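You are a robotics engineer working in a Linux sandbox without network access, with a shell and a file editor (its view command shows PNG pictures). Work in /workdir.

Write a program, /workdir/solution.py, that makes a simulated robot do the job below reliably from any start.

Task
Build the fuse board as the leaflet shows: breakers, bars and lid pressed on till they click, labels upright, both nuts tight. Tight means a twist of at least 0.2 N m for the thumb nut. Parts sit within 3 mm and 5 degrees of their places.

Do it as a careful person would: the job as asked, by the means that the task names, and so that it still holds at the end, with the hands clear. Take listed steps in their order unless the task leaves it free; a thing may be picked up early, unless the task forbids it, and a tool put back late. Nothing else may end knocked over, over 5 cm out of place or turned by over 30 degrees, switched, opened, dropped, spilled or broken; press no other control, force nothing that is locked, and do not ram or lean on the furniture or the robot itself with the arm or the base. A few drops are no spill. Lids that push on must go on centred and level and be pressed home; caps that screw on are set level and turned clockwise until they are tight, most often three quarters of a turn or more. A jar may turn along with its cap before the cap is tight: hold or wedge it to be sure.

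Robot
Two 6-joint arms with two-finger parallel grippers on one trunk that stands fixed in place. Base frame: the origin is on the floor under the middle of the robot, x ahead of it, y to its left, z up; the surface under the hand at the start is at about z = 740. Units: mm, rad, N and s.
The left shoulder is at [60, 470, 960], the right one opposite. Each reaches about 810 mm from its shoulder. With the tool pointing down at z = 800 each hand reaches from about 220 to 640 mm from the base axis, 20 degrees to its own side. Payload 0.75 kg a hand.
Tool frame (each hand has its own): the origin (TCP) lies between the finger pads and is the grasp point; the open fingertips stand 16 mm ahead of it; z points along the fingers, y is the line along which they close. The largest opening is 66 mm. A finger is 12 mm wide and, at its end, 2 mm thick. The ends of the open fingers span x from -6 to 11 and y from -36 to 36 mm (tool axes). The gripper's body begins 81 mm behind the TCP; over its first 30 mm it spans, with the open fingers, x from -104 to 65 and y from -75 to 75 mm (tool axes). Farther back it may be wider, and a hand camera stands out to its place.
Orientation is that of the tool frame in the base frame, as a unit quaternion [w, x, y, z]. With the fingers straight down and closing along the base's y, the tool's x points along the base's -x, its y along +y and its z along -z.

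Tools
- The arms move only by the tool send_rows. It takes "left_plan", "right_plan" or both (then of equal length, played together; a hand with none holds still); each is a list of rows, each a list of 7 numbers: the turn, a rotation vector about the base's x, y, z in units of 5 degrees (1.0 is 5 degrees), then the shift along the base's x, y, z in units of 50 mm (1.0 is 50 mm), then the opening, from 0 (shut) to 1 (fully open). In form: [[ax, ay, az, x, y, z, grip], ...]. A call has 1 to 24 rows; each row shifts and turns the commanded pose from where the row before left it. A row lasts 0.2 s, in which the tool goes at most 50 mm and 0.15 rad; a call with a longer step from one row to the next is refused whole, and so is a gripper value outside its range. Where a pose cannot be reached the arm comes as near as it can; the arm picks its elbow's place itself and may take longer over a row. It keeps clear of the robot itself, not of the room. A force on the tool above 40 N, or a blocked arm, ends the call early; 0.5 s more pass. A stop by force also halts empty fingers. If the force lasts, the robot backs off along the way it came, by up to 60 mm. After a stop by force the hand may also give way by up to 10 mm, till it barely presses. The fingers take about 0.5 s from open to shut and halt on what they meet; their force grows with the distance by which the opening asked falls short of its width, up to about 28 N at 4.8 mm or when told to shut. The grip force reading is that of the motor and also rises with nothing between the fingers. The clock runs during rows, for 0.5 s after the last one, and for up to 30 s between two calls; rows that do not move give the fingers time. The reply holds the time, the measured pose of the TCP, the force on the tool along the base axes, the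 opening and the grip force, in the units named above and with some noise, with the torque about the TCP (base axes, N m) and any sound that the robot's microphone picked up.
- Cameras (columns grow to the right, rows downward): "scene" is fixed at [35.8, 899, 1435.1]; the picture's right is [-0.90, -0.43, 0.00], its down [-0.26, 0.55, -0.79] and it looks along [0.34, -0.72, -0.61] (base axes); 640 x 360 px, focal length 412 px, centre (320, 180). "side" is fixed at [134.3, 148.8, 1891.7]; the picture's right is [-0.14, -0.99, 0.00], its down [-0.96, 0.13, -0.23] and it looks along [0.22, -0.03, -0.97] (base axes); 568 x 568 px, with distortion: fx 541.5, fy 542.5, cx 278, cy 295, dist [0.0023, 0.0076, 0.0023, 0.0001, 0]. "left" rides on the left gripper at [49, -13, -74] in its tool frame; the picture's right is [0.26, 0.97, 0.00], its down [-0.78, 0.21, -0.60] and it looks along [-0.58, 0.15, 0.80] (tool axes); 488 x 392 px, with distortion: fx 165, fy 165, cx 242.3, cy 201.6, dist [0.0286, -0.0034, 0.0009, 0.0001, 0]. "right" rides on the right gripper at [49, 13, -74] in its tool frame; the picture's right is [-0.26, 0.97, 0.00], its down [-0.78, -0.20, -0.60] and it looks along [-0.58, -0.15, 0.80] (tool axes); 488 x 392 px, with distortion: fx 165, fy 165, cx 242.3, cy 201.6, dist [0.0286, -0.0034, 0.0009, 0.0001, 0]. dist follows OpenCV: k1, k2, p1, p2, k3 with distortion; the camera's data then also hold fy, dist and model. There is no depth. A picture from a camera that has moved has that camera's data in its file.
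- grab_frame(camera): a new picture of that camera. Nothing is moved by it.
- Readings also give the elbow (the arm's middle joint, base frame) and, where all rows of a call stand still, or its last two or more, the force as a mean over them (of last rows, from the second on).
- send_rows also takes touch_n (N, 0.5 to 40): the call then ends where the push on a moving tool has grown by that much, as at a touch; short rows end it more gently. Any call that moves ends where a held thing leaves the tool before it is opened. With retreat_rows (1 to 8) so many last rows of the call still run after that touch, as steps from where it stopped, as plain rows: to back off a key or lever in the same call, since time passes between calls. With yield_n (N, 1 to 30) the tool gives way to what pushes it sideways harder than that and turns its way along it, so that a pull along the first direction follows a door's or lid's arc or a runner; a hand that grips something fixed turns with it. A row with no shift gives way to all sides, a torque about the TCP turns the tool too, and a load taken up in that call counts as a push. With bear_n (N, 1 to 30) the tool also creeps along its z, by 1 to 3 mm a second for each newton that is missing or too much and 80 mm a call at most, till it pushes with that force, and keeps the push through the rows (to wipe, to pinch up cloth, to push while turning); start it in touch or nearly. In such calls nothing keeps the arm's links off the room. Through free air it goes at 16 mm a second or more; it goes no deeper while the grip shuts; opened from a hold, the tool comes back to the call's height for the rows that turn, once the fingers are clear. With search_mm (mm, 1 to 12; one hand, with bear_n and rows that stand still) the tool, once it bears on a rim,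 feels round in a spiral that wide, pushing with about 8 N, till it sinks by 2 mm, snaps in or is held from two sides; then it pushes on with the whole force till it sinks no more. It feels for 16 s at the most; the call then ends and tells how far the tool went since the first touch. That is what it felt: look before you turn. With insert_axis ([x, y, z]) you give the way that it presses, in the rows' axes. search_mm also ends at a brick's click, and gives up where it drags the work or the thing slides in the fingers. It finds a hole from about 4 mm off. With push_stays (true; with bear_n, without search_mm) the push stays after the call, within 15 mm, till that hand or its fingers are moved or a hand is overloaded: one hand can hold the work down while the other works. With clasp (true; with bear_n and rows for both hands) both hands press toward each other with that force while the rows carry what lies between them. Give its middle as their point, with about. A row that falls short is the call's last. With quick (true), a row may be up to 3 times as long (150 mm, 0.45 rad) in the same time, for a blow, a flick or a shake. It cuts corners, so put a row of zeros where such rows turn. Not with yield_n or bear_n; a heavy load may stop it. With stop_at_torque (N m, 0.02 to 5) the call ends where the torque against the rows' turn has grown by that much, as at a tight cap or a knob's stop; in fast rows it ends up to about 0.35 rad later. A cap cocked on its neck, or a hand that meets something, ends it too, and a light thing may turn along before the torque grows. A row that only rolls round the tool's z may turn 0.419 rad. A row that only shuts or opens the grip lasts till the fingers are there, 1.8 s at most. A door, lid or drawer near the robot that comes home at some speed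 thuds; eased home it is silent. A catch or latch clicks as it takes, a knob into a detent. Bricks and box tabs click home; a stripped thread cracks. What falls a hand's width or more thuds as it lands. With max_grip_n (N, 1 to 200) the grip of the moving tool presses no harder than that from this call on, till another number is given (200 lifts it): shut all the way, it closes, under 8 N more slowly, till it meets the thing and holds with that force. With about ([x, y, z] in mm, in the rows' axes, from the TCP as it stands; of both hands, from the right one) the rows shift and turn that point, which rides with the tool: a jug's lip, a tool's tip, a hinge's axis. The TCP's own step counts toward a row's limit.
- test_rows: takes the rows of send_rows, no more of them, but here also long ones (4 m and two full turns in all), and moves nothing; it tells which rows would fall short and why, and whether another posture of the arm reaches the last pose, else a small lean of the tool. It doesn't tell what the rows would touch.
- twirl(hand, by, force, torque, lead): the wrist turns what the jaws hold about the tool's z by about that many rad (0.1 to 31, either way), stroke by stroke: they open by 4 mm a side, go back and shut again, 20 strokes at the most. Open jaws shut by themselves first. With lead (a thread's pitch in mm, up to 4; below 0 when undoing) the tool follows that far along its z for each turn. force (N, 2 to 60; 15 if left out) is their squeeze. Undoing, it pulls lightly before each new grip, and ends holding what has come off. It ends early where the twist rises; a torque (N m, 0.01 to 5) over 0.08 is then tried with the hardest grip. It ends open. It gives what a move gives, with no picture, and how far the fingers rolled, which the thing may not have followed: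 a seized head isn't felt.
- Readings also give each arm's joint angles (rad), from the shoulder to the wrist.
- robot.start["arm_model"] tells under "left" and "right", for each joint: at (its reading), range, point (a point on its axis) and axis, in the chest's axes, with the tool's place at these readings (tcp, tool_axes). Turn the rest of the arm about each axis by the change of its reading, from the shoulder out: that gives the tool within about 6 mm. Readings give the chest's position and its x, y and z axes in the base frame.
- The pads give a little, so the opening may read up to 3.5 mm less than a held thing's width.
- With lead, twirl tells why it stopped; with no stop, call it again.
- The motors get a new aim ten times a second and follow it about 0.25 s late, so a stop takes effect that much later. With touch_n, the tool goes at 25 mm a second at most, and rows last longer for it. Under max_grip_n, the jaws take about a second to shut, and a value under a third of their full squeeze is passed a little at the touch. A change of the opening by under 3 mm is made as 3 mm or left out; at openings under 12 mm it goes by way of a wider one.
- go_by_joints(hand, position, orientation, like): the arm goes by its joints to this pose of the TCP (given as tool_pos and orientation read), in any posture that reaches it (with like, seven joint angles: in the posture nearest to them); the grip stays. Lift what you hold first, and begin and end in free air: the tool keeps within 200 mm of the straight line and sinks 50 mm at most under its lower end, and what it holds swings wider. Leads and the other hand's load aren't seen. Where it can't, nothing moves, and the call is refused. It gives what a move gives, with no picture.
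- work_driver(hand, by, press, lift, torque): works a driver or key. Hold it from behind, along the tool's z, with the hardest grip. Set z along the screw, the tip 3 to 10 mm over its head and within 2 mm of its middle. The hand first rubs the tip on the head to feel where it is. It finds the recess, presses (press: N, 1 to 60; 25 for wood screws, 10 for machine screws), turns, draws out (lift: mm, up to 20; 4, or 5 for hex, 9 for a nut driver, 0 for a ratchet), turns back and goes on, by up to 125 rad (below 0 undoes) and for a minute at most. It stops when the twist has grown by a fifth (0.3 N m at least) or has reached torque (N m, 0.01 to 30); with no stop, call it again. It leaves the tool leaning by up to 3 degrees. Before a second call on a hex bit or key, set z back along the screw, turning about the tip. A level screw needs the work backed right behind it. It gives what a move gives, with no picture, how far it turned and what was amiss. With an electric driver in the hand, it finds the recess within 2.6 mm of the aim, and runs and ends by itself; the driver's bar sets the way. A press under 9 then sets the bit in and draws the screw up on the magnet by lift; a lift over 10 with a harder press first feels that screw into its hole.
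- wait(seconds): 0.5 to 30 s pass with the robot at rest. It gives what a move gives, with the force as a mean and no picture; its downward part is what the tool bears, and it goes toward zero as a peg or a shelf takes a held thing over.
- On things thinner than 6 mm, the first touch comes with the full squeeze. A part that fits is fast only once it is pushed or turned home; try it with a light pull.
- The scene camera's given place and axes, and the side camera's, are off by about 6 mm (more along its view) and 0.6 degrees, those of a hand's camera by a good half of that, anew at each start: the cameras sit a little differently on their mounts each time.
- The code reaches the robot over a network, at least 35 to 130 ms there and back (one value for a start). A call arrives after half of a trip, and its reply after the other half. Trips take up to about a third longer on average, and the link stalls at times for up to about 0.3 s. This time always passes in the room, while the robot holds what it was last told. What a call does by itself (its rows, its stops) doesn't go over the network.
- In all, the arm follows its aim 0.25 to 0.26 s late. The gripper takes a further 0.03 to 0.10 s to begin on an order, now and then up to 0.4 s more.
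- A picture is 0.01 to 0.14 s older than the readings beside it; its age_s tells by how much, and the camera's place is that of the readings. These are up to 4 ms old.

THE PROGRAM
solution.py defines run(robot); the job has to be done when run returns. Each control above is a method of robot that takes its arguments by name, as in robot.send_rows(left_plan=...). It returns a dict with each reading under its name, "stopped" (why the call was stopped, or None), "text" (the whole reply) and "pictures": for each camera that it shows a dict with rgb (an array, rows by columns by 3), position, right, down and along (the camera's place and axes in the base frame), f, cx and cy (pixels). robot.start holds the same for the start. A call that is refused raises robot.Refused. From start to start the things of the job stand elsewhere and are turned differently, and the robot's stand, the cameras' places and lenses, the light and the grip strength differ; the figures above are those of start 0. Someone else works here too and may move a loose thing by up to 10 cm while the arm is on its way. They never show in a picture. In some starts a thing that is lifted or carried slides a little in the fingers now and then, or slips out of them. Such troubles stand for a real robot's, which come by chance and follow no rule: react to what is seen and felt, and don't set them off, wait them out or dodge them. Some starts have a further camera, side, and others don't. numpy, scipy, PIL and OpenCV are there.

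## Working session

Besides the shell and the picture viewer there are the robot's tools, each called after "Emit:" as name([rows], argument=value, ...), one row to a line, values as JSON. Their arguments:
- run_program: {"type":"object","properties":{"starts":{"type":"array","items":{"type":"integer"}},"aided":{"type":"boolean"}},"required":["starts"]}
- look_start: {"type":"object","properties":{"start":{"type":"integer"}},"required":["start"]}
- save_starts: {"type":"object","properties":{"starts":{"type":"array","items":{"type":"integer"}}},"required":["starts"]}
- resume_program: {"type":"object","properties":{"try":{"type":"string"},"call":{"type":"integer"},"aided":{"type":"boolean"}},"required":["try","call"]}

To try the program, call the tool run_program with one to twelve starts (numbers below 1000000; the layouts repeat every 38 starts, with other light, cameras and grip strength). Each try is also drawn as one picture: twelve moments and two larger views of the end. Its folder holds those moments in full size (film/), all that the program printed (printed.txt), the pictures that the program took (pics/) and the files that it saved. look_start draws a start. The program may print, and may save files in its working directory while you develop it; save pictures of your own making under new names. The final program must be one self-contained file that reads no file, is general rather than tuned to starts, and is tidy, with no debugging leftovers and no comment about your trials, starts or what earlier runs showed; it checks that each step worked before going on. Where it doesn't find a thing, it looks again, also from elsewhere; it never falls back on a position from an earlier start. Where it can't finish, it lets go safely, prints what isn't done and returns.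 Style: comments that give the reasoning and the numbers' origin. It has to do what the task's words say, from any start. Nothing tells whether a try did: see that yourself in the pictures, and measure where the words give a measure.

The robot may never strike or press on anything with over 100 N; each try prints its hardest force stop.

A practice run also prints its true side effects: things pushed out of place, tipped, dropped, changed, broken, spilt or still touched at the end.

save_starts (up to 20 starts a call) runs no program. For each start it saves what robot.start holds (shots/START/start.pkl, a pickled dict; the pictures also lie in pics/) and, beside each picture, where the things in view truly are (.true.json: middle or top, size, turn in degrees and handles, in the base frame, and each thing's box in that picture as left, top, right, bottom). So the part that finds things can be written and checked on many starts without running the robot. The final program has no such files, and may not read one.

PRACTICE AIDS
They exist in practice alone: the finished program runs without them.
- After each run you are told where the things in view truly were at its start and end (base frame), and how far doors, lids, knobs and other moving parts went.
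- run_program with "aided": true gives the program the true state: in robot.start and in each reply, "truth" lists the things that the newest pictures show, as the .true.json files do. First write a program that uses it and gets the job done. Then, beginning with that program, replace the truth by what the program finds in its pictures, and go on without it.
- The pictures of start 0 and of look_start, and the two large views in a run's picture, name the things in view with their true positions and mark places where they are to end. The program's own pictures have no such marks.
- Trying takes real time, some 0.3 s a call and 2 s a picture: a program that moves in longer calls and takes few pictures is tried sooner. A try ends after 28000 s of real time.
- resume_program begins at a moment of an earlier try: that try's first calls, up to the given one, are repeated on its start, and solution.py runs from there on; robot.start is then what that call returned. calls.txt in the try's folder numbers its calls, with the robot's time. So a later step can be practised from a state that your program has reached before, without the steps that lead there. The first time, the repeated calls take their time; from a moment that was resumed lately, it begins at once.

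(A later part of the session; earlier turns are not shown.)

```bash
cd /workdir; cat src/25_parts.py src/45_scene.py
```

```text
# ---------------------------------------------------------------- the things of the job
# All places are given in the housing's frame: its origin is in the middle of the housing's underside, on the
# mat; x points away from the robot, y to its left. A part's own frame is that of its seat, with the origin in
# the middle of its underside. The sizes (mm) were measured by fitting these shapes to hand camera pictures.

FLOOR, WALL_TOP, SILL, BOSS_TOP, STUD_TOP = 4, 28, 8, 20, 73
STUDS, NOTCHES, SOCKETS = (122, -122), (70, 0, -70), (48, -48)
NOTCH_X, SOCKET_X, TROUGH_X, TROUGH_FLOOR = -85.3, 63.7, -50.4, 29
MAT = (-232, 106.6), (-404, 463), (-8, 0)
TABLE = (-271, 420), (-566, 640), (-38, -8)
NOSE_TOP, COVER_TOP, FIN_X = 67.3, 34.4, 54.8
NUT_WIDTH, NUT_HEIGHT, COLLAR, WHEEL = 25.3, 17, 5, np.array([0, 0, 11])


def both(span):
    return span, (-span[1], -span[0])


def fence(xs, ys, zs, thick, colour):
    """Four walls whose outsides span xs and ys."""
    return [box((xs[0], xs[0] + thick), ys, zs, colour), box((xs[1] - thick, xs[1]), ys, zs, colour),
            box(xs, (ys[0], ys[0] + thick), zs, colour), box(xs, (ys[1] - thick, ys[1]), zs, colour)]


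def housing_pieces():
    front, ends = (-87, -83.7), [140] + [y + side for y in NOTCHES for side in (11.6, -11.6)] + [-140]
    trough = (TROUGH_X - 8.6, TROUGH_X + 8.6), (-85.7, 85.7)
    pieces = [box(174, 280, (0, FLOOR), 'white'), box((83.7, 87), 280, (0, WALL_TOP), 'white'),
              box(front, 280, (0, SILL), 'white'), box(35.6, 180.8, (FLOOR, 11.4), 'steel'),
              box(*trough, (FLOOR, TROUGH_FLOOR), 'white'), *fence(*trough, (TROUGH_FLOOR, 37.3), 2.5, 'white')]
    pieces += [box(front, ends[k:k + 2], (0, WALL_TOP), 'white') for k in (0, 2, 4, 6)]
    pieces += [box(174, ys, (0, WALL_TOP), 'white') for ys in both((136.7, 140))]
    pieces += [box(39.2, ys, (FLOOR, 21.2), 'black') for ys in both((90.4, 97.6))]
    for y in STUDS:
        pieces += [rod(0, y, 18, (FLOOR, BOSS_TOP), 'white'), rod(0, y, 6, (BOSS_TOP, STUD_TOP), 'white')]
    for y, colour in zip(SOCKETS, ('blue', 'green')):
        pieces += fence((SOCKET_X - 10, SOCKET_X + 10), (y - 31, y + 31), (FLOOR, 12.8), 2, colour)
    return pieces


def module_pieces(slots, colour):
    """A module for the rail, whose slots are 18 mm apart. Its label is on the far side, its lever on the near."""
    width = 18 * slots - 1.5
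    pieces = [box(80.7, width, (7.4, 47.3), 'white'), box(44.2, width, (47.3, NOSE_TOP), colour)]
    pieces += [box(xs, width, (0, 7.4), 'white') for xs in both((18.3, 40.35))]
    if colour != 'grey':
        pieces += [box((-13.4, -6.4), width - 4, (NOSE_TOP, 75.7), 'black'),
                   box((7.9, 18.3), width - 0.3, (NOSE_TOP, NOSE_TOP + 0.1), 'white', solid=False)]
    return pieces


def bar_pieces(colour):
    return ([box(14, 55.3, (0, 26.8), colour), box(8.6, 53, (26.8, 33.4), 'brass')]
            + [rod(0, 10.3 * k, 5.9, (34.2, 34.3), 'white', solid=False) for k in range(-2, 3)])


def cover_pieces():
    plate = (COVER_TOP - 2.5, COVER_TOP)
    pieces = [box(174, ys, plate, 'white') for ys in both((90.3, 139.8))]
    pieces += [box(xs, 279.6, plate, 'white') for xs in both((23.3, 87))]
    pieces += fence((-87, 87), (-139.8, 139.8), (0, COVER_TOP), 3, 'white')
    pieces += fence((-25.8, 25.8), (-92.8, 92.8), (COVER_TOP, 39.5), 2.5, 'white')
    pieces += [box(xs, 61.7, (COVER_TOP, 47.6), 'white') for xs in both((FIN_X - 4.2, FIN_X + 4.2))]
    return pieces + [rod(0, y, 7.4, (COVER_TOP - 1, COVER_TOP + 0.1), 'hole', solid=False) for y in STUDS]


def comb_pieces():
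    copper = (22.6, 23.8)
    return ([box(9.8, 163, (0, 22.6), 'white'), box(8, 161, copper, 'copper')]
            + [box((4, 21.1), (y - 3.6, y + 3.6), copper, 'copper') for y in range(-63, 64, 18)])


def nut_pieces():
    """A knurled wheel on a collar. Its thread catches only with the collar down."""
    return [rod(0, 0, NUT_WIDTH, (COLLAR, NUT_HEIGHT), 'mirror'),
            rod(0, 0, NUT_WIDTH - 0.2, (COLLAR - 0.1, NUT_HEIGHT + 0.1), 'brass', solid=False),
            rod(0, 0, 14.3, (0, COLLAR), 'brass'), rod(0, 0, 7.8, (-0.1, COLLAR), 'hole', solid=False),
            rod(0, 0, 5.6, (COLLAR, NUT_HEIGHT + 0.2), 'hole', solid=False)]


def leaflet_pieces():
    """Room, in steps, for an A3 card that leans back by 30 degrees; the origin is in the middle of its foot."""
    return [box((10 * k, 200), 600, (0, 17 * (k + 1)), 'none') for k in range(15)]


def finger_pieces(side):
    """A finger in the tool's frame, with y counted from its pad."""
    def slab(*levels):
        return np.array([(x, side * y, z) for xs, ys, z in levels for x in xs for y in ys], float), 'black', True
    waist = (-20.7, 17.8), (5, 23.1), -35
    return ([slab(((-2.35, 7.55), (0, 1.4), 15.75), waist)],
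            [slab(waist, ((-28.5, 18), (6.5, 24), -57)), box(41, (7 * side, 24.5 * side), (-85, -56), 'black'),
             rod(17, -48, 22, (3.5 * side, 25.5 * side), 'black', axis=1)])


MODULES = {'main': (2, 'red'), 'trip': (2, 'yellow'), 'orange': (1, 'orange'), 'blue': (1, 'blue'),
           'green': (1, 'green'), 'blank': (1, 'grey')}
SHAPES = {
    'housing': Shape(housing_pieces(), 3.5), 'leaflet': Shape(leaflet_pieces(), 100),
    'mat': Shape([box(*MAT, 'mat')], 8), 'table': Shape([box(*TABLE, 'wood')], 10),
    **{kind: Shape(module_pieces(*sort), 2) for kind, sort in MODULES.items()},
    'neutral': Shape(bar_pieces('blue'), 2), 'earth': Shape(bar_pieces('green'), 2),
    'grommet': Shape([box(xs, 28.5, (0, 22.4), 'black') for xs in both((2.4, 6.3))]
                     + [box(4.8, 22, (3, 22.4), 'black')], 1.5),
    'sleeve': Shape([rod(0, 0, 15.8, (0, 39.8), 'black'), rod(0, 0, 9.3, (-0.1, 39.9), 'hole', solid=False)], 1.5),
    'nut': Shape(nut_pieces(), 1.5), 'comb': Shape(comb_pieces(), 2.5), 'cover': Shape(cover_pieces(), 4),
    'lid': Shape([box(57.3, 191.2, (0, 24), 'smoke')], 4),
    # The robot keeps its hands some 25 mm off its trunk, whose top is at z = 833.
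    'trunk': Shape([box((-300, 208), 1240, (0, 862), 'black')], 200),
    'clutter': Shape([box(1000, 1500, (0, 90), 'black')], 200),
    'palm': Shape([box(46, 150, (-111, -81), 'black')], 20),
    **{('blade', side): Shape(finger_pieces(side)[0], 2) for side in (1, -1)},
    **{('knuckle', side): Shape(finger_pieces(side)[1], 20) for side in (1, -1)},
}


def slot(first, slots=1):
    """The seat of a module on the rail, whose slots are counted from the left."""
    return pose(p=(0, 81 - 18 * (first - 1) - 9 * (slots - 1), FLOOR))


# The leaflet's steps in their order: each part with its seat.
SEATS = [*[('grommet', pose(p=(NOTCH_X, y, SILL - 3))) for y in NOTCHES],
         *[(kind, pose(p=(SOCKET_X, y, FLOOR))) for kind, y in zip(('neutral', 'earth'), SOCKETS)],
         ('main', slot(1, 2)), ('trip', slot(3, 2)), ('orange', slot(5)), ('blue', slot(6)), ('blue', slot(7)),
         ('green', slot(8)), ('green', slot(9)), ('blank', slot(10)), ('comb', pose(p=(TROUGH_X, 0, TROUGH_FLOOR))),
         *[('sleeve', pose(p=(0, y, BOSS_TOP))) for y in STUDS], ('cover', pose(p=(0, 0, WALL_TOP))),
         *[('nut', pose(p=(0, y, WALL_TOP + COVER_TOP))) for y in STUDS], ('lid', pose(p=(0, 0, WALL_TOP + COVER_TOP)))]


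# ---------------------------------------------------------------- the scene

def first_gain(picture):
    """A guess at the gains that take out a camera's colour cast: the palest things in view are white."""
    pixels = np.asarray(picture['rgb'], float)[::3, ::3].reshape(-1, 3)
    pale = pixels.min(1)
    return RGB[COLOUR['white']] / np.median(pixels[pale >= np.percentile(pale, 96)], 0)


class Hand:
    """What is known of one hand: its pose, the place of its camera, its opening and what it holds."""

    def __init__(self, name, scene, start):
        self.name, self.tool = name, Tool(1 if name == 'right' else -1, scene.base)
        self.mount = Frame(inv(read_pose(start, name)) @ camera_pose(start['pictures'][name]), self.tool)
        self.opening, self.held, self.gain, self.pictures, self.seen_at = OPEN, None, None, 0, np.zeros(6)
        # The joints read 1 to 3 degrees off; the camera sits some 3 mm and 0.3 degrees off its drawn place.
        scene.belief.admit(self.tool, np.repeat([2 * DEG, WANDER], 6))
        scene.belief.admit(self.mount, spreads((3, 2, 4), 0.35))

    def fingers(self):
        """Both blades, then the coarser parts of the gripper, which only serve to mask what they hide."""
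        sides = [(side, pose(p=Y * side * self.opening / 2)) for side in (1, -1)]
        return ([Thing(('blade', side), T, self.tool, plain=False) for side, T in sides]
                + [Thing(('knuckle', side), T, self.tool, plain=False) for side, T in sides]
                + [Thing('palm', np.eye(4), self.tool, plain=False)])


class Part(Thing):
    """A part of the board. Its pose is None while it isn't found. It remembers the grasps that failed on it."""

    def __init__(self, kind):
        super().__init__(kind)
        self.seat, self.last, self.failed = None, None, []
        # For a grommet: how often it was found upside down.
        self.upsets = 0
        # For a nut: its turns on the stud, the signs that it is tight, and how often it was seen to be down.
        self.turns, self.signs, self.downs = None, 0, 0
        # The twists that were read while it turned; the joints' friction alone makes about 0.1 N m.
        self.torques = [0.1]

    def lose(self):
        self.last, self.local = self.last if self.local is None else self.middle, None


class Scene:
    """All things in the mat's frame, whose origin lies under the middle of the housing."""

    def __init__(self, start):
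        self.belief, self.bench = Belief(), Frame(np.eye(4))
        # The housing stands within the left arm's reach, on a level table whose top is at z = 740.
        self.base = Frame(pose(p=(-560, -90, -748)))
        self.belief.admit(self.base, spreads((45, 65, 3), (0.1, 0.1, 0.5)))
        self.mat, self.table, self.housing = (Thing(k, np.eye(4), self.bench) for k in ('mat', 'table', 'housing'))
        self.belief.admit(self.housing, spreads((1, 1, 0.1), (0.02, 0.02, 0.2)))
        self.belief.admit(self.table, spreads(0.01, 0.001))
        self.fixed, self.parts = [self.mat, self.table, self.housing], [Part(kind) for kind, _ in SEATS]
        for part in self.parts:
            self.belief.admit(part, np.zeros(6))
        # The leaflet stands behind the housing. It is only kept clear of, as is the robot's own trunk.
        self.leaflet = Thing('leaflet', pose(p=(165, -25, 0)), self.bench)
        self.hazards = [self.leaflet, Thing('trunk', np.eye(4), self.base)]
        self.hands, self.surveyed = {name: Hand(name, self, start) for name in ('left', 'right')}, False

    @property
    def things(self):
        return self.fixed + [part for part in self.parts if part.local is not None]

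    @property
    def loose(self):
        return [part for part in self.parts if part.local is not None and part.parent is self.bench]

    @property
    def beside_mat(self):
        return [part for part in self.loose if self.mat.shape.outside((part.middle * (1, 1, 0) - 4 * Z)[None])[0] > 0]

    @property
    def lost(self):
        return [part for part in self.parts if part.local is None]

    @property
    def built(self):
        return self.fixed + [part for part in self.parts if part.seat is not None]

    def share(self, edges):
        """How much of the edges of what is built was found; where little of them shows, it counts as a half."""
        shown, matched = sum(edges.agreement(thing) for thing in self.built)
        return (matched + 40) / (shown + 80)

    def merit(self, edges, places):
        """How well a picture is explained, in points of edge. Those of loose parts, whose places are less sure,
        count less. To have the base or the housing far from their former places costs up to 100."""
        built, loose = (sum(edges.agreement(thing)[1] for thing in things) for things in (self.built, self.loose))
        jump = max(norm((frame.T - T)[:3, 3]) for frame, T in zip((self.base, self.housing), places))
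        return built + 0.3 * loose - min(jump ** 2 / 2, 100) * self.surveyed

    # Three reasons for a picture to fit badly. Each adds to the doubt and returns the things to seek as one.

    def arm_misjudged(self, hand):
        self.belief.loosen(hand.tool, np.repeat([0.7 * DEG, 0], 6))
        self.belief.loosen(hand.mount, spreads(0.5, 0.1))
        self.belief.loosen(self.base, spreads((4, 4, 1), (0.03, 0.03, 0.2)))
        return self.built

    def mat_slid(self, hand):
        self.belief.loosen(hand.tool, np.repeat([0, 0.003], 6))
        self.belief.loosen(self.housing, spreads((1, 1, 0), (0, 0, 0.4)))
        for frame in self.base, self.table:
            self.belief.loosen(frame, spreads((10, 10, 0), (0, 0, 1.5)), np.zeros(3))
        return [thing for thing in self.built if thing is not self.table]

    def housing_slid(self, hand):
        self.belief.loosen(hand.tool, np.repeat([0, 0.003], 6))
        self.belief.loosen(self.housing, spreads((8, 8, 1), (0.7, 0.5, 4)))
        return [thing for thing in self.built if thing not in (self.mat, self.table)]

    def register(self, view, sought):
        """Finds things that move as one in a picture, while they are still much in doubt. Tells how well."""
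        belief, found = self.belief, []
        before = belief.memory()
        for attempt in range(4 if self.surveyed else 12):
            belief.recall(before)
            # The cover passes for the housing in a blurred picture, so the search starts from several places.
            if attempt:
                belief.apply(dice.multivariate_normal(belief.moved, belief.P, check_valid='ignore'))
            for step in (0.8, 0.25):
                belief.seek(view, self.things, sought, step)
            found.append((self.share(belief.fit([view], self.things, self.built, 4)[0]), belief.memory()))
            if found[-1][0] > 0.56:
                break
        share, after = max(found, key=lambda entry: entry[0])
        belief.recall(after if share > 0.42 else before)
        return share

    def see(self, hand, picture):
        """Corrects the hand and all things that its picture shows. Returns the edges that were sought.
        The camera's place is reckoned from the tool's reading, by which the arm is also steered."""
        belief, tool = self.belief, hand.tool
        kept = 0.9 * np.exp(-norm(tool.q - hand.seen_at) / 0.5)
        belief.fade(tool, np.repeat([1, kept], 6), WANDER)
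        tool.wander, hand.seen_at = tool.wander * kept, tool.q
        view = View(picture, hand.mount, first_gain(picture) if hand.gain is None else hand.gain, hand.fingers())
        sought = self.things
        if hand.pictures == 0:
            belief.seek(view, [], view.riders[:2], 1.2)
            belief.fit([view], [], view.riders[:2], 3)
        if hand.pictures < 4 and hand.held is None:
            sought += view.riders[:2]
        if belief.doubt(hand.mount, self.bench, place(view.T, Z * 200)) > 6:
            self.register(view, self.built)
        before, places = belief.memory(), (self.base.T, self.housing.T)
        edges = belief.fit([view], self.things, sought)[0]
        share = self.share(edges)
        # With all in place, half of the edges or more are found; in the first pictures, from afar, fewer.
        if share < (0.45 if self.surveyed else 0.3):
            readings = [(self.merit(edges, places), belief.memory(), edges)]
            for reason in (self.mat_slid, self.housing_slid) if self.surveyed else (self.arm_misjudged,):
                belief.recall(before)
                if self.register(view, reason(hand)) > share + 0.11:
                    edges = belief.fit([view], self.things, sought)[0]
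                    readings.append((self.merit(edges, places), belief.memory(), edges))
            _, after, edges = max(readings, key=lambda reading: reading[0])
            belief.recall(after)
        if hand.pictures < 4:
            hand.gain = self.true_gain(view)
            view.balance(hand.gain)
        if hand.pictures < 2:
            # The first pictures are taken from afar, where a wrong edge is easily matched.
            self.arm_misjudged(hand)
        hand.pictures += 1
        return edges

    def true_gain(self, view):
        """The gains that give the mat its known colour, averaged with those of the pictures before."""
        grid, _, colour, tones = view.render(self.things, 8)
        mat = colour == COLOUR['mat']
        if mat.sum() < 100:
            return view.gain
        return np.sqrt(view.gain * np.median(tones[mat] / (view.read(grid, view.raw)[mat] + 0.5), 0))
```

```bash
cd /workdir; cat dev/h.py; cat dev/rp.py; cat dev/q.py; sed -n 280,293p src/70_job.py
```

```text
"dev harness: logs, overlays, watchdog, saved states"
import sys,os,time,pickle,signal,traceback,builtins,json;sys.path[:0]=['/workdir/dev','/workdir']
import mk,vw,ov;globals().update(mk.load());sol=sys.modules['sol']
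np.set_printoptions(precision=1,suppress=True,linewidth=220)
OUT=None;T0=time.time();R=None;J=None
def log(*a):
    global OUT
    OUT=OUT or open('out.txt','w');builtins.print('%4d'%R.n,*a,file=OUT,flush=True)
def say(*a): log('!!',*a);builtins.print(R.n,*a)
sol.print=say
class Logged:
    def __init__(s,robot,n=0): s.r=robot;s.start=robot.start;s.Refused=robot.Refused;s.log=[];s.n=n;s.pics=0;s.wait_s=0;s.t=0
    def __getattr__(s,name):
        f=getattr(s.r,name)
        def call(**kw):
            t=time.time();r=f(**kw);s.wait_s+=time.time()-t;s.n+=1;s.t=r.get('t',s.t);s.pics+=name=='grab_frame'
            s.log.append((s.n,name,kw,{k:v for k,v in r.items() if k not in('text','pictures')},{}))
            if name=='grab_frame':
                p=dict(r['pictures'][kw['camera']]);p['rgb']=cv2.imencode('.png',p['rgb'])[1];s.log[-1][4]['pic']=p
            s.log[-1][4]['text']=[l for l in r.get('text','').split('\n') if not l.startswith(('t:','left_','right_','chest'))];extra=[l[:130] for l in r.get('text','').split('\n') if l and not l.startswith(('t:','left_','right_','chest','left joints allow','right joints allow','stops so far'))]
            if name!='grab_frame' and extra: log('   >>',extra)
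            return r
        return call
def wrap(cls,name):
    def deco(f):
        old=getattr(cls,name);setattr(cls,name,lambda *a,**k:f(old,*a,**k))
    return deco
def d6(g): return '%s%s'%(g[:3],g[3:]/DEG)
def lean(T): return int(np.arccos(-T[2,2].clip(-1,1))/DEG+.5)
def off(part,T): return np.r_[part.middle-place(T,part.shape.middle),gap(T,part.T)[3:]]
CTX={'seat':None};SPOT=[]
@wrap(Arm,'send')
def _(old,s,aims,*a,**k):
    q0,a0=s.tool.q.copy(),s.aim.copy()
    try: old(s,aims,*a,**k)
    finally:
        if R.log: R.log[-1][4].update(arm=s.name,q0=q0,a0=a0,aims=aims,q=s.tool.q.copy(),way=s.way.copy(),bias=s.bias.copy(),held=s.hand.held and s.hand.held.kind,step=s.in_step)
@wrap(Arm,'follow')
def _(old,s,path,*a,**k):
    old(s,path,*a,**k);R.log[-1][4].update(wanted=path[-1],by=sys._getframe(2).f_code.co_name)
    if k.get('opening')==0 and k.get('touch'): log('    twist %.2f'%J.in_hand.turns,'F',np.array(s.reply[s.name+'_contact_force']),'%d deg'%(5*len(path)),'lean',lean(s.tool.T),'err',-gap(s.tool.T,s.tool.at(path[-1]))[:3],'Mz %.2f'%s.twist,'signs',J.in_hand.signs-1,s.hand.opening)
    elif 'force' in k: log('    pull',k['force'],'F',np.array(s.reply[s.name+'_contact_force']),s.hand.opening,'mat',inv(J.scene.base.T)[:3,3],'yaw %.1f'%(-turn_of(J.scene.base.T)[2]/DEG),'housing',d6(gap(np.eye(4),J.housing.T)))
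def where(s):
    p=s.hand.held
    return ' part '+d6(off(p,CTX['seat'].T)) if p and CTX['seat'] else ''
@wrap(Arm,'line')
def _(old,s,*stops,**k):
    old(s,*stops,**k);log('    line err',-gap(s.tool.T,stops[-1])[:3],where(s))
@wrap(Arm,'press')
def _(old,s,T,force,**k):
    old(s,T,force,**k)
    if force: log('    press',force,'F',s.reply[s.name+'_contact_force'],'z %.1f'%s.tool.T[2,3],where(s))
@wrap(Arm,'look')
def _(old,s):
    p=J.in_hand;T=p.T if p and p.local is not None else None;H=s.tool.T;e=old(s);txt=''
    if T is not None:
        a=e.agreement(p);txt='%s %d/%d moved %s'%(p.kind,a[1],a[0],d6(off(p,T)))
    log('   look',s.name[0],'fixed %.2f'%s.scene.share(e),'hand',gap(H,s.tool.T)[:3],txt,where(s))
    os.makedirs('ov',exist_ok=True);cv2.imwrite('ov/%04d.jpg'%R.n,ov.overlay(e.view,e,2)[...,::-1],[1,88]);return e
@wrap(Job,'pick')
def _(old,s,leg):
    log(' pick',leg.part.kind,leg.hand,'cost %.0f'%leg.cost,'at',leg.part.middle,'tilt',180-lean(leg.start),'w %.0f'%leg.width,'pad',place(leg.grasp,PADS),'lean',lean(leg.start@leg.grasp),'>',lean(leg.goal@leg.grasp),'to',leg.goal[:3,3],leg.last)
    r=old(s,leg);log('    holds',r[0].hand.opening,r[0].reply[r[0].name+'_grasp_force']);return r
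@wrap(Job,'insert')
def _(old,s,arm,seat,room):
    CTX['seat']=seat
    try: old(s,arm,seat,room);log('  inserted',s.clicked)
    finally: CTX['seat']=None
@wrap(Job,'check_hold')
def _(old,s,arm):
    p=arm.hand.held;f=Belief.recall;k=[];g=Belief.seek;L=[]
    def recall(*a): k.append('r');L.append(p.local);return f(*a)
    def seek(*a,**kw): k.append('s');return g(*a,**kw)
    Belief.recall,Belief.seek=recall,seek
    L0=p.local;os.makedirs('hold',exist_ok=True);pickle.dump((s.scene,arm.name),open('hold/%d.pkl'%(R.n+1),'wb'))
    try: v=old(s,arm)
    finally: Belief.recall,Belief.seek=f,g
    d=lambda A,B:d6(gap(A@pose(p=place(inv(L0),PADS)),B@pose(p=place(inv(L0),PADS))))
    log('    hold',d(L0,p.local),'WIDE'+where(arm) if k and k[-1]=='s' else 'refused '+d(L0,L[-1]) if k else '','shade %.2f'%groove_shade(v,p) if p.kind=='grommet' else '');return v
for name in('put','thumb','screw','recover','make_room','seek','revisit'):
    def f(old,s,*a,name=name,**k): log(' ',name);return old(s,*a,**k)
    wrap(Job,name)(f)
@wrap(Job,'lies_in')
def _(old,s,arm,part,seat):
    r=old(s,arm,part,seat);log('  lies_in',r,d6(off(part,seat.T)));return r
@wrap(Search,'take')
def _(old,s,part,poses,least):
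    f=Search.fit;keep=[]
    def fit(b,p,T): r=f(b,p,T);keep.append((r,p.T,T));return r
    Search.fit=fit
    try: r=old(s,part,poses,least)
    finally: Search.fit=f
    if len(s.evidence)<5:
        sh,T,T0=max(keep,key=lambda k:k[0]);t=Thing(part.kind,T);j=s.judge(t)
        log('    take',part.kind,r,t.middle,'share %.2f of %d'%(sh,len(keep)),'tilt',180-lean(T),'gain %d/%d'%(j[0],j[1]),d6(off(t,T0)))
    return r
@wrap(Scene,'register')
def _(old,s,view,sought):
    B,H=s.base.T,s.housing.T;r=old(s,view,sought)
    if s.surveyed: log('    register',len(sought),s.mat in sought,'%.2f'%r,d6(gap(B,s.base.T)),d6(gap(H,s.housing.T)))
    return r
@wrap(Arm,'sync')
def _(old,s):
    T=s.tool.T;old(s);log('    sync',s.name[0],gap(T,s.tool.T)[:3])
@wrap(Job,'survey')
def _(old,s):
    old(s);log('base',s.scene.base.T[:3,3],' | '.join('%s %s t%d'%(p.kind,p.middle.round().astype(int).tolist(),180-lean(p.T)) if p.local is not None else p.kind+' LOST' for p in s.scene.parts))
    pickle.dump([(p.kind,p.local) for p in s.scene.parts]+[('base',s.scene.base.local)],open('found.pkl','wb'))
    lost=[p.kind for p in s.scene.parts if p.local is None]
    if lost: say('lost after survey',lost)
@wrap(Job,'slide')
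def _(old,s,handle,goal):
    log('== slide',handle.kind,s.way_to(goal),'t %.0f'%R.t,[(p.kind,p.middle) for p in s.scene.beside_mat])
    try: old(s,handle,goal)
    finally: log('  slid, left',s.way_to(goal),'yaw %.1f'%(-turn_of(s.scene.base.T)[2]/DEG),'housing',d6(gap(np.eye(4),s.housing.T)),'table',d6(gap(np.eye(4),s.scene.table.T)))
def state(s):
    keep=s.robot;s.robot=None
    for a in s.arms.values(): a.robot=None
    try: os.makedirs('st',exist_ok=True);pickle.dump(s,open('st/%d.pkl'%R.n,'wb'))
    finally:
        s.robot=keep
        for a in s.arms.values(): a.robot=s.robot
ONLY=set();START=int(os.getcwd().split('start')[-1]) if 'start' in os.getcwd() else -1;STOP=[None];TRY=[0];MOST=[99]
class Skip(Exception): pass
@wrap(Job,'advance')
def _(old,s,*a):
    TRY[0]+=1
    if TRY[0]>MOST[0]: raise Skip()
    return old(s,*a)
@wrap(Job,'mount')
def _(old,s,kind,seat):
    if any(p.seat is not None and np.allclose(p.seat.local[:3,3],seat.local[:3,3]) and p.kind==kind for p in s.scene.parts): return True
    if ONLY and kind not in ONLY: return True
    if kind==STOP[0]: return False
    state(s);log('==',kind,'t %.0f wall %.0f wait %.0f pics %d'%(R.t,time.time()-T0,R.wait_s,R.pics));TRY[0]=0
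    try: return old(s,kind,seat)
    except Skip:
        say('SKIPPED',kind);s.recover();p=s.in_hand
        if p and p.local is not None and misfit(p,seat)[0]<6: p.local,p.parent,p.seat=seat.local,s.housing,seat
        return True
def alarm(*a): raise KeyboardInterrupt('watchdog')
def main(robot,limit=3300,resume=None,body=None):
    global R,J
    R=Logged(robot);signal.signal(signal.SIGALRM,alarm);signal.alarm(limit)
    try:
        if resume:
            R.n=int(os.path.basename(resume)[:-4]);J=pickle.load(open(resume,'rb'));J.robot=R;J.survey=lambda:None
            for a in J.arms.values(): a.robot=R
            Job.survey=lambda s:None;del J.survey
        else: J=Job(R)
        (body or Job.build)(J)
    except BaseException: say(traceback.format_exc()[-900:])
    finally:
        signal.alarm(0);pickle.dump(R.log,open('log.pkl','wb'));say('end t %.0f wall %.0f wait %.0f pics %d'%(R.t,time.time()-T0,R.wait_s,R.pics))
"replay recorded pictures on a saved state"
import sys,os,glob,pickle,time;sys.path[:0]=['/workdir/dev','/workdir']
import mk,vw,ov;globals().update(mk.load())
np.set_printoptions(precision=1,suppress=True,linewidth=220)
LOG={}
def logof(run):
    if run not in LOG:
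        LOG.clear();LOG[run]={e[0]:e for e in pickle.load(open(f'/workdir/runs/{run}/log.pkl','rb'))}
    return LOG[run]
def state(run,n):
    k=max(k for k in (int(os.path.basename(f)[:-4]) for f in glob.glob(f'/workdir/runs/{run}/st/*.pkl')) if k<n)
    return pickle.load(open(f'/workdir/runs/{run}/st/{k}.pkl','rb'))
def shot(J,run,n):
    L=logof(run);name=L[n][2]['camera'];k=n
    while L[k][1]=='grab_frame': k-=1
    a=J.arms[name];a.note({**L[k][3],'text':''});p=dict(L[n][4]['pic']);p['rgb']=cv2.imdecode(p['rgb'],1)
    return J.scene.see(a.hand,p)
def lean(T): return int(np.arccos(T[2,2].clip(-1,1))/DEG+.5)
def yaw(T): return int(np.degrees(np.arctan2(T[1,1],T[0,1])))%180
import sys,pickle,numpy as np
np.set_printoptions(precision=3,suppress=True,linewidth=200)
L=pickle.load(open('/workdir/runs/%s/log.pkl'%sys.argv[1],'rb'))
for n,name,kw,r,x in L:
    if int(sys.argv[2])<=n<=int(sys.argv[3]) and name!='grab_frame':
        a=x.get('arm') or kw.get('hand') or [k for k in kw if '_plan' in k][0][:-5]
        print(n,name[:4],a[0],'rows',len(kw.get(a+'_plan',[])),'q',np.delete(r[a+'_joint angles'],2),'aim',x.get('aims',[0])[-1],'F',np.array(r[a+'_contact_force']),r[a+'_opening'],[t[:200] for t in x.get('text',[]) if 'reach' in t or 'heard' in t or 'posture' in t])
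            raise Trouble(f'something is under the {part.kind}')
        self.release(arm, room, PLAY + 4)
        part.local = room.settle(part.shape, SET_DOWN.get(part.kind, UPRIGHT), part.T[None])[0]
        self.belief.admit(part, RESTING)

    def carry(self, leg):
        """Takes a part to another place on the mat."""
        before, self.in_hand = self.in_hand, leg.part
        try:
            arm, room = self.pick(leg)
            self.put(arm, leg.goal, room)
            leg.part.failed.pop()
        finally:
            self.in_hand = before
```

```bash
cd /workdir; cat src/50_motion.py
```

```text
# ---------------------------------------------------------------- moving an arm

# A joint trails its command by this much (rad) for friction, whichever way it last went.
FRICTION = np.array([2.8, 21, 7, 2.6, 4, 3.9]) * 1e-3
# The joints' stiffness in N m / rad, from how the force reading grows as the command goes beyond a touch.
STIFFNESS = np.array([190, 330, 280, 95, 46, 13])
# The shoulder's range ends just beyond this.
SHOULDER_END = 1.215


class Trouble(Exception):
    """Something went otherwise than planned; the step in hand is looked at afresh."""


class Stop(Trouble):
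    """The robot has ended a move for the force that it felt."""


def eased(path, lengths):
    """Rows along a path whose legs take so many rows each at full speed. The first and last go at half speed."""
    way = np.r_[0, np.cumsum(lengths + 1e-9)]
    steps = np.ones(int(np.ceil(way[-1] + 0.9)))
    steps[[0, -1]] = 0.5
    marks = np.cumsum(steps) / steps.sum() * way[-1]
    return np.stack([np.interp(marks, way, column) for column in path.T], 1)


class Arm:
    """Drives one hand. The commands lead the wanted joint angles by what sag and friction will take off them."""

    def __init__(self, robot, scene, name):
        self.robot, self.scene, self.name = robot, scene, name
        self.hand, self.tool = scene.hands[name], scene.hands[name].tool
        self.way, self.bias, self.grip, self.clicks = np.zeros(6), np.zeros(6), 1.0, 0
        self.in_step, self.free = False, False
        self.note(robot.start)
        self.aim = self.tool.q + self.sag(self.tool.q)

    def note(self, reply):
        # The tool's pose is read more finely than the joints are.
        rough = read_joints(reply, self.name)
        self.tool.q = np.clip(self.tool.solve(read_pose(reply, self.name)), rough - 0.02, rough + 0.02)
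        self.reply, self.hand.opening = reply, reply[self.name + '_opening']
        self.clicks += bool(re.search('heard.*snap', reply['text']))

    def call(self, control, **arguments):
        try:
            self.note(getattr(self.robot, control)(**arguments))
        except self.robot.Refused as refusal:
            raise Trouble(f'{control} was refused: {refusal}')

    def sag(self, q):
        """What the arm's weight takes off each joint, as measured: in mrad, by levers in units of 100 mm."""
        T, axes, points = self.tool.chain(q)
        lever = lambda joint, point: np.cross(point - points[joint], -Z) @ axes[joint] / 100
        elbow, wrist, tip = points[2], points[3], T[:3, 3]
        return 1e-3 * np.array([0, -31.9 - 11 * lever(1, elbow) + 5.3 * lever(1, wrist), 11.8 - 5.8 * lever(2, wrist),
                                -4 * lever(3, tip), -0.5 - 3.1 * lever(4, tip), 1])

    def sync(self):
        """Rows only add to the command, which is unknown at the start and after a stop; this sets it outright."""
        T = self.tool.chain(self.aim)[0]
        x, y, z, w = Rotation.from_matrix(T[:3, :3]).as_quat()
        self.call('go_by_joints', hand=self.name, position=T[:3, 3].tolist(), orientation=[w, x, y, z],
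                  like=np.insert(self.aim, 2, 0).tolist())
        self.in_step = True

    def send(self, aims, opening=None):
        """Plays commanded joint angles, one a row."""
        T = self.tool.chain(np.vstack([self.aim, aims]))[0]
        rows = np.c_[turn_of(T[1:, :3, :3] @ T[:-1, :3, :3].swapaxes(1, 2)) / (5 * DEG),
                     np.diff(T[:, :3, 3], axis=0) / 50,
                     np.full(len(aims), self.grip if opening is None else min(opening / OPEN, 1))]
        for first in range(0, len(rows), 24):
            part = rows[first:first + 24]
            quick = bool(norm(part[:, :3], axis=1).max() * 5 * DEG > 0.148)
            self.call('send_rows', **{self.name + '_plan': part.tolist()}, quick=quick)
            self.aim, self.grip = aims[first + len(part) - 1], part[-1, 6]
            if self.reply['stopped'] or 'out of reach' in self.reply['text']:
                self.aim, self.in_step = self.tool.q + self.sag(self.tool.q), False
                why = self.reply['stopped'] or 'out of reach'
                raise (Stop if 'force' in why else Trouble)(f'the {self.name} arm fell short: {why}')

    def follow(self, path, speed=42, pause=0, rest=1, opening=None, force=np.zeros(3), touch=False):
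        """Takes the joints along a path of readings, at speed mm a row, with some still rows before and after.
        Unless the hand may touch something, it learns from where they come to rest."""
        start, path = self.tool.q, np.vstack([self.tool.q, path])
        T = self.tool.chain(path)[0]
        turns = norm(turn_of(T[1:, :3, :3] @ T[:-1, :3, :3].swapaxes(1, 2)), axis=1)
        shifts, tilts = (norm(np.diff(T[:, :3, k], axis=0), axis=1) for k in (3, 2))
        # Turns count as so many mm a rad. The light last joint may go fastest.
        lengths = shifts, 350 * tilts, 165 * turns, np.abs(np.diff(path, axis=0) * (260, 260, 260, 200, 200, 150)).max(1)
        wanted = eased(path, np.max(lengths, 0) / speed)
        # What the last command had beyond the model is kept in the joints that go on the same way.
        aims, way, lead = [], self.way, self.aim - start - self.sag(start) - self.bias - FRICTION * self.way
        lead, self.free = np.clip(lead, -0.008, 0.008) * self.free, False
        for q, step in zip(wanted, np.diff(wanted, axis=0, prepend=[start])):
            self.way = np.clip(self.way + step / 0.001, -1, 1)
            lead = lead * np.where(np.abs(step) > 0.0005, 0.8, 1) * (np.abs(self.way + way) > 0.5)
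            aims.append(q + self.sag(q) + self.bias + FRICTION * self.way + lead + self.strain(q, force))
        self.send(self.within_limits(np.array([self.aim] * pause + aims + aims[-1:] * rest)), opening)
        self.free = self.in_step and not touch
        if self.free:
            gone = np.minimum(np.abs(self.tool.q - start) / 0.004, 1) * np.abs(self.way)
            self.bias += 0.1 * gone * np.clip(wanted[-1] + lead - self.tool.q, -0.006, 0.006) - 0.01 * self.bias

    def within_limits(self, aims):
        """Halves rows that would go further than a row may: 50 mm, and 0.45 rad if it is quick."""
        aims[:, 1] = np.minimum(aims[:, 1], SHOULDER_END)
        for _ in range(5):
            T = self.tool.chain(np.vstack([self.aim, aims]))[0]
            steps = np.array([gap(a, b) for a, b in zip(T, T[1:])])
            long = np.flatnonzero((norm(steps[:, :3], axis=1) > 49.5) | (norm(steps[:, 3:], axis=1) > 0.44))
            if not len(long):
                return aims
            aims = np.insert(aims, long, (np.vstack([self.aim, aims])[long] + aims[long]) / 2, 0)
        raise Trouble(f'the {self.name} arm has no smooth way there')

    def straight(self, A, B):
        """Joint readings along the straight way from one true pose to another."""
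        step = gap(A, B)
        count = int(max(norm(step[:3]) / 6, norm(step[3:]) / 0.04)) + 1
        return self.tool.joints(nudged(A, np.outer(np.arange(1, count + 1) / count, step)))

    def reaches(self, T):
        """Whether a pose is nearly within the limits, or at least no further beyond them than the hand is now."""
        return self.tool.margin(self.tool.joints(T)) > min(-0.12, self.tool.margin(self.tool.q) - 0.02)

    def line(self, *stops, speed=20, **options):
        path = np.vstack([self.straight(A, B) for A, B in zip([self.tool.T, *stops], stops)])
        if not self.reaches(stops[-1]) or np.abs(np.diff(path, axis=0)).max(initial=0) > 1:
            raise Trouble(f'the {self.name} arm can not reach there')
        self.follow(path, speed, **options)

    def settle(self, T):
        """Goes straight to T, and once more if friction has left the hand over 2 mm off."""
        self.line(T, speed=10)
        if norm(gap(self.tool.T, T)[:3]) > 2:
            self.line(T, speed=10)

    def outline(self):
        """Balls round the open hand and what it holds, in the tool's frame."""
        held = self.hand.held
        if held is None:
            return balls_at(OPEN), RADII
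        skin = place(held.local, held.shape.skin)
        return np.vstack([balls_at(self.hand.opening), skin]), np.r_[RADII, np.zeros(len(skin), int)]

    def above(self, T, room, least, way=Z):
        """The first pose over T, by least mm or more, with room all round; or the last that the arm reaches."""
        heights = np.arange(0, 160, 5)
        poses, (points, radii) = shifted(T, np.outer(heights, way)), self.outline()
        enough = (room.headroom(place(poses, points), radii, 10) > 5) & (heights >= least)
        beyond = self.tool.margin(self.tool.joints(poses[1:])) < -0.06
        return poses[(enough | np.r_[beyond, True]).argmax()]

    def travel(self, T, sky, opening=None):
        """Goes straight up, across by the joints, and straight down to T. The shoulder lifts it over what is high."""
        if not self.reaches(T):
            raise Trouble(f'the {self.name} arm can not reach there')
        if not self.in_step:
            self.line(self.above(self.tool.T, sky, 0))
            self.sync()
        start, (points, radii) = self.tool.T, self.outline()
        ends = np.array([self.above(start, sky, 0), self.above(T, sky, 0)])
        way, lifts = np.linspace(*self.tool.joints(ends), 25), np.outer(np.arange(0, 0.5, 0.025), np.eye(6)[1])
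        poses = self.tool.at(way[:, None] - lifts).reshape(-1, 4, 4)
        needed = lifts[np.minimum(sky.headroom(place(poses, points), radii, 10), 3).reshape(25, -1).argmax(1)]
        needed = (needed - 0.03 * np.abs(np.arange(25) - np.arange(25)[:, None])[..., None]).max(1)
        way[1:-1] -= needed[1:-1]
        self.follow(np.vstack([self.straight(start, ends[0]), way, self.straight(ends[1], T)]),
                    34 if self.hand.held else 44, opening=opening)
        # Friction alone seldom leaves the hand this far off: the command may not be what it is thought to be.
        if norm(gap(self.tool.T, T)[:3]) > 6:
            self.bias /= 2
            with contextlib.suppress(Trouble):
                self.sync()

    def strain(self, q, force):
        """By how much the commands must lead the joints for the pads to push with a force."""
        T, axes, points = self.tool.chain(q)
        return dot(np.array(axes), np.cross(place(T, PADS) - points, force)) / 1000 / STIFFNESS

    def press(self, T, force, rows=3, rest=1):
        """Pushes straight down at pose T. A command that merely lay lower would also push sideways, and slide."""
        q, self.free = self.tool.joints(T), False
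        self.way = np.clip((self.tool.joints(shifted(T, -Z * 3)) - q) / 0.001, -1, 1) * (force > 0)
        aim = q + self.sag(q) + self.bias + FRICTION * self.way + self.strain(q, -Z * force)
        self.send(self.within_limits(np.vstack([np.linspace(self.aim, aim, rows + 1)[1:]] + [aim] * rest)))

    @property
    def load(self):
        return norm(self.reply[self.name + '_contact_force'])

    @property
    def twist(self):
        """The torque on the hand against a turn that is clockwise from above."""
        return self.reply[self.name + '_wrist_torque'][2]

    def jaws(self, opening):
        self.send(np.tile(self.aim, (2, 1)), opening)

    def look(self):
        picture = self.robot.grab_frame(camera=self.name)['pictures'][self.name]
        return self.scene.see(self.hand, picture)
```

```bash
cd /workdir; ls runs | tail -9; for s in 200 201 202 203 204 205 206 207; do echo "== $s"; grep '!!' runs/018_start$s/out.txt | cut -c1-150; done; grep -n 'shade' runs/018_*/out.txt | awk '{print $1,$2,$NF}' | sed 's/runs.018_start//;s/.out.txt:[0-9]*://' | tr '\n' ';'
```

```text
017_start170
018_start200
018_start201
018_start202
018_start203
018_start204
018_start205
018_start206
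018_start207
== 200
 211 !! orange: the fingers missed their hold
 308 !! blue: the fingers missed their hold
 509 !! blank: the blank has turned in the fingers
 544 !! comb: the fingers missed their hold
 546 !! comb: the comb is not where it was
 553 !! comb: the fingers missed their hold
 560 !! comb: the fingers missed their hold
 567 !! comb: the fingers missed their hold
 791 !! nut: the left arm fell short: out of reach
 875 !! The fuse board is built.
 875 !! end t 1539 wall 2649 wait 2415 pics 159
== 201
  91 !! neutral: the neutral is not where it was
 642 !! The fuse board is built.
 642 !! end t 1126 wall 1955 wait 1763 pics 114
== 202
 309 !! orange: the left arm fell short: stopped in row 5 (left hand): the held thing left the tool; the commanded pose is now the measured one
 382 !! blue: the fingers missed their hold
 445 !! blank: the blank is not where it was
 556 !! cover: the left arm fell short: stopped in row 6 (left hand): the held thing left the tool; the commanded pose is now the measured one
 652 !! nut: the fingers missed their hold
 663 !! nut: the right arm fell short: out of reach
 717 !! nut: the nut has turned in the fingers
 848 !! mat: the left arm fell short: stopped in row 7 (left hand): the force on the tool passed its limit at 40 N (the readings are from after the st
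 851 !! The fuse board is built.
 851 !! end t 1501 wall 2552 wait 2315 pics 162
== 203
  52 !! mat: the left arm fell short: stopped in row 6 (left hand): the held thing left the tool; the commanded pose is now the measured one
 145 !! grommet: the grommet is not where it was
 255 !! main: the fingers missed their hold
 367 !! orange: the left arm fell short: stopped in row 5 (left hand): the held thing left the tool; the commanded pose is now the measured one
 985 !! lid: the lid is not where it was
 987 !! lid: the lid is not where it was
1019 !! The fuse board is built.
1019 !! end t 1766 wall 3274 wait 3010 pics 193
== 204
  67 !! mat: the fingers missed their hold
 172 !! grommet: the grommet is upside down
 194 !! grommet: the grommet is not where it was
 666 !! green: the green is not to be seen at its seat
 762 !! sleeve: the sleeve is not where it was
 988 !! lid: the lid is not where it was
1056 !! The fuse board is built.
1056 !! end t 1832 wall 3102 wait 2807 pics 211
== 205
 270 !! orange: the left arm fell short: stopped in row 5 (left hand): the held thing left the tool; the commanded pose is now the measured one
 384 !! green: the right arm fell short: stopped in row 5 (right hand): the held thing left the tool; the commanded pose is now the measured one
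 458 !! comb: the comb is not where it was
 466 !! comb: the fingers missed their hold
 486 !! comb: the fingers missed their hold
 493 !! comb: the fingers missed their hold
 500 !! comb: the fingers missed their hold
 507 !! comb: the fingers missed their hold
 514 !! comb: the fingers missed their hold
 521 !! comb: the fingers missed their hold
 528 !! comb: the fingers missed their hold
 535 !! comb: the fingers missed their hold
 542 !! comb: the fingers missed their hold
 549 !! comb: the fingers missed their hold
 556 !! comb: the fingers missed their hold
 564 !! comb: the fingers missed their hold
 571 !! comb: the fingers missed their hold
 572 !! Not done: comb, sleeve, sleeve, cover, nut, nut, lid
 572 !! end t 944 wall 1473 wait 1287 pics 111
== 206
 431 !! comb: the left arm fell short: stopped in row 5 (left hand): the held thing left the tool; the commanded pose is now the measured one
 453 !! comb: the fingers missed their hold
 544 !! sleeve: the sleeve is not where it was
 575 !! sleeve: the sleeve is not where it was
 614 !! sleeve: the sleeve is not where it was
 641 !! sleeve: the sleeve is not where it was
 733 !! No sleeve is to be seen.
 734 !! Not done: sleeve, cover, nut, nut, lid
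 734 !! end t 1356 wall 2054 wait 1687 pics 189
== 207
 546 !! nut: the nut is not where it was
 751 !! nut: the fingers have lost the nut
 945 !! lid: the lid is not where it was
 947 !! lid: no hand can bring the lid to its seat
 949 !! lid: the lid is not where it was
 951 !! lid: the lid is not where it was
 965 !! lid: the lid is not where it was
 971 !! lid: no hand can bring the lid to its seat
 973 !! lid: no hand can bring the lid to its seat
 975 !! lid: no hand can bring the lid to its seat
 977 !! lid: the lid is not where it was
 979 !! lid: the lid is not where it was
 981 !! lid: the lid is not where it was
 987 !! lid: the lid is not where it was
 989 !! lid: the lid is not where it was
 991 !! lid: no hand can bring the lid to its seat
 993 !! lid: the lid is not where it was
 995 !! lid: no hand can bring the lid to its seat
 996 !! Not done: lid
 996 !! end t 1963 wall 3399 wait 3017 pics 174
200 27 1.28;200 29 1.26;200 43 1.29;200 45 1.13;200 60 1.18;200 62 1.16;200 66 1.17;201 28 1.26;201 30 1.22;201 45 1.14;201 47 1.19;201 62 1.28;201 64 1.30;201 68 1.35;202 27 0.96;202 62 1.32;202 64 1.29;202 69 1.29;202 84 1.24;202 86 1.24;202 90 1.25;202 104 1.35;202 106 1.27;202 110 1.26;202 115 1.23;203 28 1.15;203 41 1.05;203 95 1.37;203 97 1.37;203 114 1.07;203 126 1.23;203 128 1.29;203 132 1.24;203 136 1.28;203 153 1.35;203 155 1.32;203 160 1.23;204 29 0.54;204 42 1.11;204 99 1.11;204 101 1.12;204 106 1.10;204 121 1.11;204 123 1.09;204 128 1.12;204 133 1.09;204 149 0.91;204 161 1.00;204 172 0.77;204 176 1.30;204 187 1.35;204 207 0.91;204 209 0.92;204 214 0.93;204 219 0.89;204 223 0.88;204 228 0.91;205 52 1.33;205 54 1.40;205 68 1.22;205 70 1.17;205 74 1.16;205 78 1.17;205 94 1.19;205 96 1.23;205 100 1.21;205 105 1.25;205 109 1.21;206 28 1.22;206 30 1.16;206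 44 1.16;206 46 1.28;206 50 1.24;206 65 1.45;206 67 1.37;206 72 1.34;206 77 1.28;207 32 1.30;207 34 1.19;207 38 1.21;207 42 1.26;207 46 1.23;207 61 1.27;207 63 1.20;207 78 0.92;207 91 1.00;207 102 1.18;207 104 1.20;207 108 1.16;207 113 1.18;
```

```bash
cd /workdir; grep -n 'lies_in' runs/018_*/out.txt | sed 's/runs.018_start//' | cut -c1-120 | head -120
```

```text
200/out.txt:22:  36   lies_in True [-0.5  0.4  0.3][-0.3  0.8 -0.1]
200/out.txt:40:  52   lies_in True [-0.5  0.1 -0.4][-0.4  1.  -0.1]
200/out.txt:64:  73   lies_in True [ 0.3  0.  -0.2][-0.7  0.5 -0.7]
200/out.txt:285: 294   lies_in True [-0.4  1.4  0.4][-0.8 -0.3 -0.4]
200/out.txt:426: 404   lies_in True [-0.5  1.7  0.5][-0.5 -0.3 -0.2]
200/out.txt:440: 413   lies_in True [-0.3  1.6  1. ][-0.8 -0.8 -0.1]
200/out.txt:666: 590   lies_in True [ 0.9 -0.4  0.8][1.4 0.  0.6]
200/out.txt:693: 617   lies_in True [-0.3 -0.5 -0.2][-0.4  0.2  1.4]
200/out.txt:712: 636   lies_in True [0.2 0.4 0.8][0.8 0.1 0.2]
200/out.txt:745: 666   lies_in True [-0.9  1.   3.6][-0.1 -1.5  0.2]
200/out.txt:766: 686   lies_in True [-0.4 -0.3  0.8][-0.1 -0.1  0.2]
200/out.txt:785: 704   lies_in True [ 0.  -0.4  6.5][1.1 0.1 0.1]
200/out.txt:839: 771   lies_in True [ 0.4 -0.1  6.7][ 2.3 -1.1  5.7]
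201/out.txt:22:  37   lies_in True [-0.4 -0.  -1.4][-0.2 -1.3 -0.7]
201/out.txt:40:  54   lies_in True [-0.3 -0.   0.3][-0.7 -1.6  1.1]
201/out.txt:64:  76   lies_in True [ 0.3 -0.5  0. ][-1.2 -0.5 -1.1]
201/out.txt:401: 391   lies_in True [ 0.5 -0.2  1.7][0.8 0.2 0.2]
201/out.txt:439: 432   lies_in True [ 0.8 -0.7 -0.2][-0.5 -0.6  1.4]
201/out.txt:458: 450   lies_in True [-0.   0.3  0.8][ 0.3 -1.4  0. ]
201/out.txt:479: 470   lies_in True [-0.4  0.5  1.1][-0.1 -0.   0.3]
201/out.txt:497: 487   lies_in True [ 0.9 -0.3  5.8][-0.6 -0.5 -0. ]
201/out.txt:550: 553   lies_in True [-0.4 -0.5  7.2][ 2.  -0.1 -1.3]
202/out.txt:73:  76   lies_in True [-0.1 -0.3 -1. ][-0.7 -1.2 -0.6]
202/out.txt:100:  97   lies_in True [-0.1 -0.9 -0.4][-0.5 -0.9 -1. ]
202/out.txt:135: 125   lies_in True [ 0.4 -0.4  0.4][ 0.1 -0.7 -0.9]
202/out.txt:530: 499   lies_in True [ 0.2 -0.3  2.1][ 0.2  2.2 -0.3]
202/out.txt:557: 524   lies_in True [ 0.5  0.2 -0.4][-0.4 -1.3 -0.9]
202/out.txt:583: 549   lies_in True [ 0.7 -0.1 -0. ][ 0.6 -0.8 -1. ]
202/out.txt:619: 581   lies_in True [-1.2  0.8  0.2][ 0.1 -0.5 -0.1]
202/out.txt:638: 599   lies_in True [ 0.2 -0.2  6.4][-0.6 -0.9  0.5]
202/out.txt:780: 743   lies_in True [-0.5  0.3  6.4][  0.4  -0.4 -40.5]
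203/out.txt:91: 104   lies_in True [-0.2  0.2  0.2][-0.4  1.2 -1.4]
203/out.txt:137: 143   lies_in True [0.1 0.1 0.2][-0.1  1.  -0.1]
203/out.txt:167: 167   lies_in True [-0.3 -0.4 -1. ][-0.9 -1.8 -0.3]
203/out.txt:592: 569   lies_in True [ 0.4 -0.7  5.6][-0.5 -0.9  0.9]
203/out.txt:708: 673   lies_in True [1.  0.4 5.3][-1.7 -0.6  0.6]
203/out.txt:739: 702   lies_in True [-0.2 -0.2  2.4][0.2 1.6 0.2]
203/out.txt:770: 730   lies_in True [-0.5 -0.7  0.1][-0.2 -0.3 -0.5]
203/out.txt:857: 806   lies_in True [0.4 1.  0.4][ 0.4 -1.1 -2. ]
203/out.txt:878: 825   lies_in True [-0.1  0.9  0.5][ 0.1 -0.3  0.2]
203/out.txt:896: 842   lies_in True [-0.3 -0.4  6.7][0.7 0.1 0.2]
203/out.txt:955: 912   lies_in True [-0.1  0.1  6.6][ 1.2 -0.1  3.6]
204/out.txt:102: 113   lies_in True [-0.4  0.  -0.8][ 0.1 -0.  -0.7]
204/out.txt:135: 141   lies_in True [ 0.  -0.5  0.2][-0.1 -1.1 -0.4]
204/out.txt:238: 238   lies_in True [0.2 0.4 2.7][-0.6 -1.1  0. ]
204/out.txt:245: 246   lies_in True [-0.1 -0.2  1. ][ 1.2 -1.8 -0.2]
204/out.txt:402: 374   lies_in False [ -0.2 -12.5   4.9][19.4 -0.3 -1.1]
204/out.txt:535: 499   lies_in False [ 0.  -6.5  0.7][-0.3 -0.4  0.3]
204/out.txt:703: 655   lies_in True [0.6 0.2 7.3][-1.9  0.3 -0.5]
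204/out.txt:725: 680   lies_in True [-0.8  2.3  2.2][-5.8 -2.9 -0.7]
204/out.txt:735: 691   lies_in True [-1.1  2.2  2.4][-6.8 -2.8 -0.3]
204/out.txt:805: 752   lies_in True [0.9 0.3 1.6][-0.3  1.5 -0.3]
204/out.txt:846: 783   lies_in True [-0.3 -0.3 -0.8][ 0.3 -0.6 -0.3]
204/out.txt:866: 803   lies_in True [1.1 0.8 0.9][ 0.2 -1.2 -1.3]
204/out.txt:888: 823   lies_in True [-0.6  0.9  0.6][-0.1 -0.1  0. ]
204/out.txt:907: 840   lies_in True [ 1.  -1.3  4.9][-0.7 -1.2 -1.1]
204/out.txt:960: 908   lies_in True [-0.4 -0.1  6.9][-0.  -0.5  1.2]
205/out.txt:54:  61   lies_in True [ 0.7 -0.   0.9][-1.4  0.3 -0.7]
205/out.txt:83:  86   lies_in True [ 0.5 -0.4 -0.2][ 0.3 -0.5 -0.4]
205/out.txt:118: 117   lies_in True [-0.5  1.  -1.6][-1.2 -1.4 -0.2]
206/out.txt:23:  37   lies_in True [ 0.1 -0.1 -0.2][-0.3  0.7 -1. ]
206/out.txt:46:  57   lies_in True [-0.8  0.7 -0.9][-1.2 -1.  -0.4]
206/out.txt:77:  85   lies_in True [ 0.  -0.5 -0.4][-0.5 -1.4 -1. ]
206/out.txt:500: 485   lies_in True [0.2 0.4 2.3][ 0. -1. -0.]
206/out.txt:537: 523   lies_in True [ 0.6  0.  -0.3][-0.  -1.3 -0.1]
206/out.txt:565: 541   lies_in False [ 165.  -147.4  -39.7][  -4.   112.8 -107.9]
207/out.txt:45:  54   lies_in True [-0.6  0.7 -0.8][-1.4 -1.7 -0.2]
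207/out.txt:64:  71   lies_in True [ 0.1  0.2 -0.2][ 0.2 -1.3 -1.1]
207/out.txt:116: 121   lies_in True [-0.6  0.1 -0.5][ 0.3 -1.4 -0.5]
207/out.txt:484: 481   lies_in True [ 0.4 -0.2  2. ][ 0.4  2.8 -0.1]
207/out.txt:512: 506   lies_in True [ 0.4 -0.4 -0.1][-0.7 -1.6 -0.6]
207/out.txt:531: 525   lies_in True [ 0.2 -0.4  0.9][ 1.1 -0.8 -2.1]
207/out.txt:551: 543   lies_in True [-1.   0.8  0.7][ 0.1 -0.3  0.1]
207/out.txt:597: 577   lies_in True [0.3 0.4 6.3][-0.2 -0.   6. ]
207/out.txt:647: 640   lies_in True [-0.2  0.1  6.3][ 0.2 -1.1  1.6]
```

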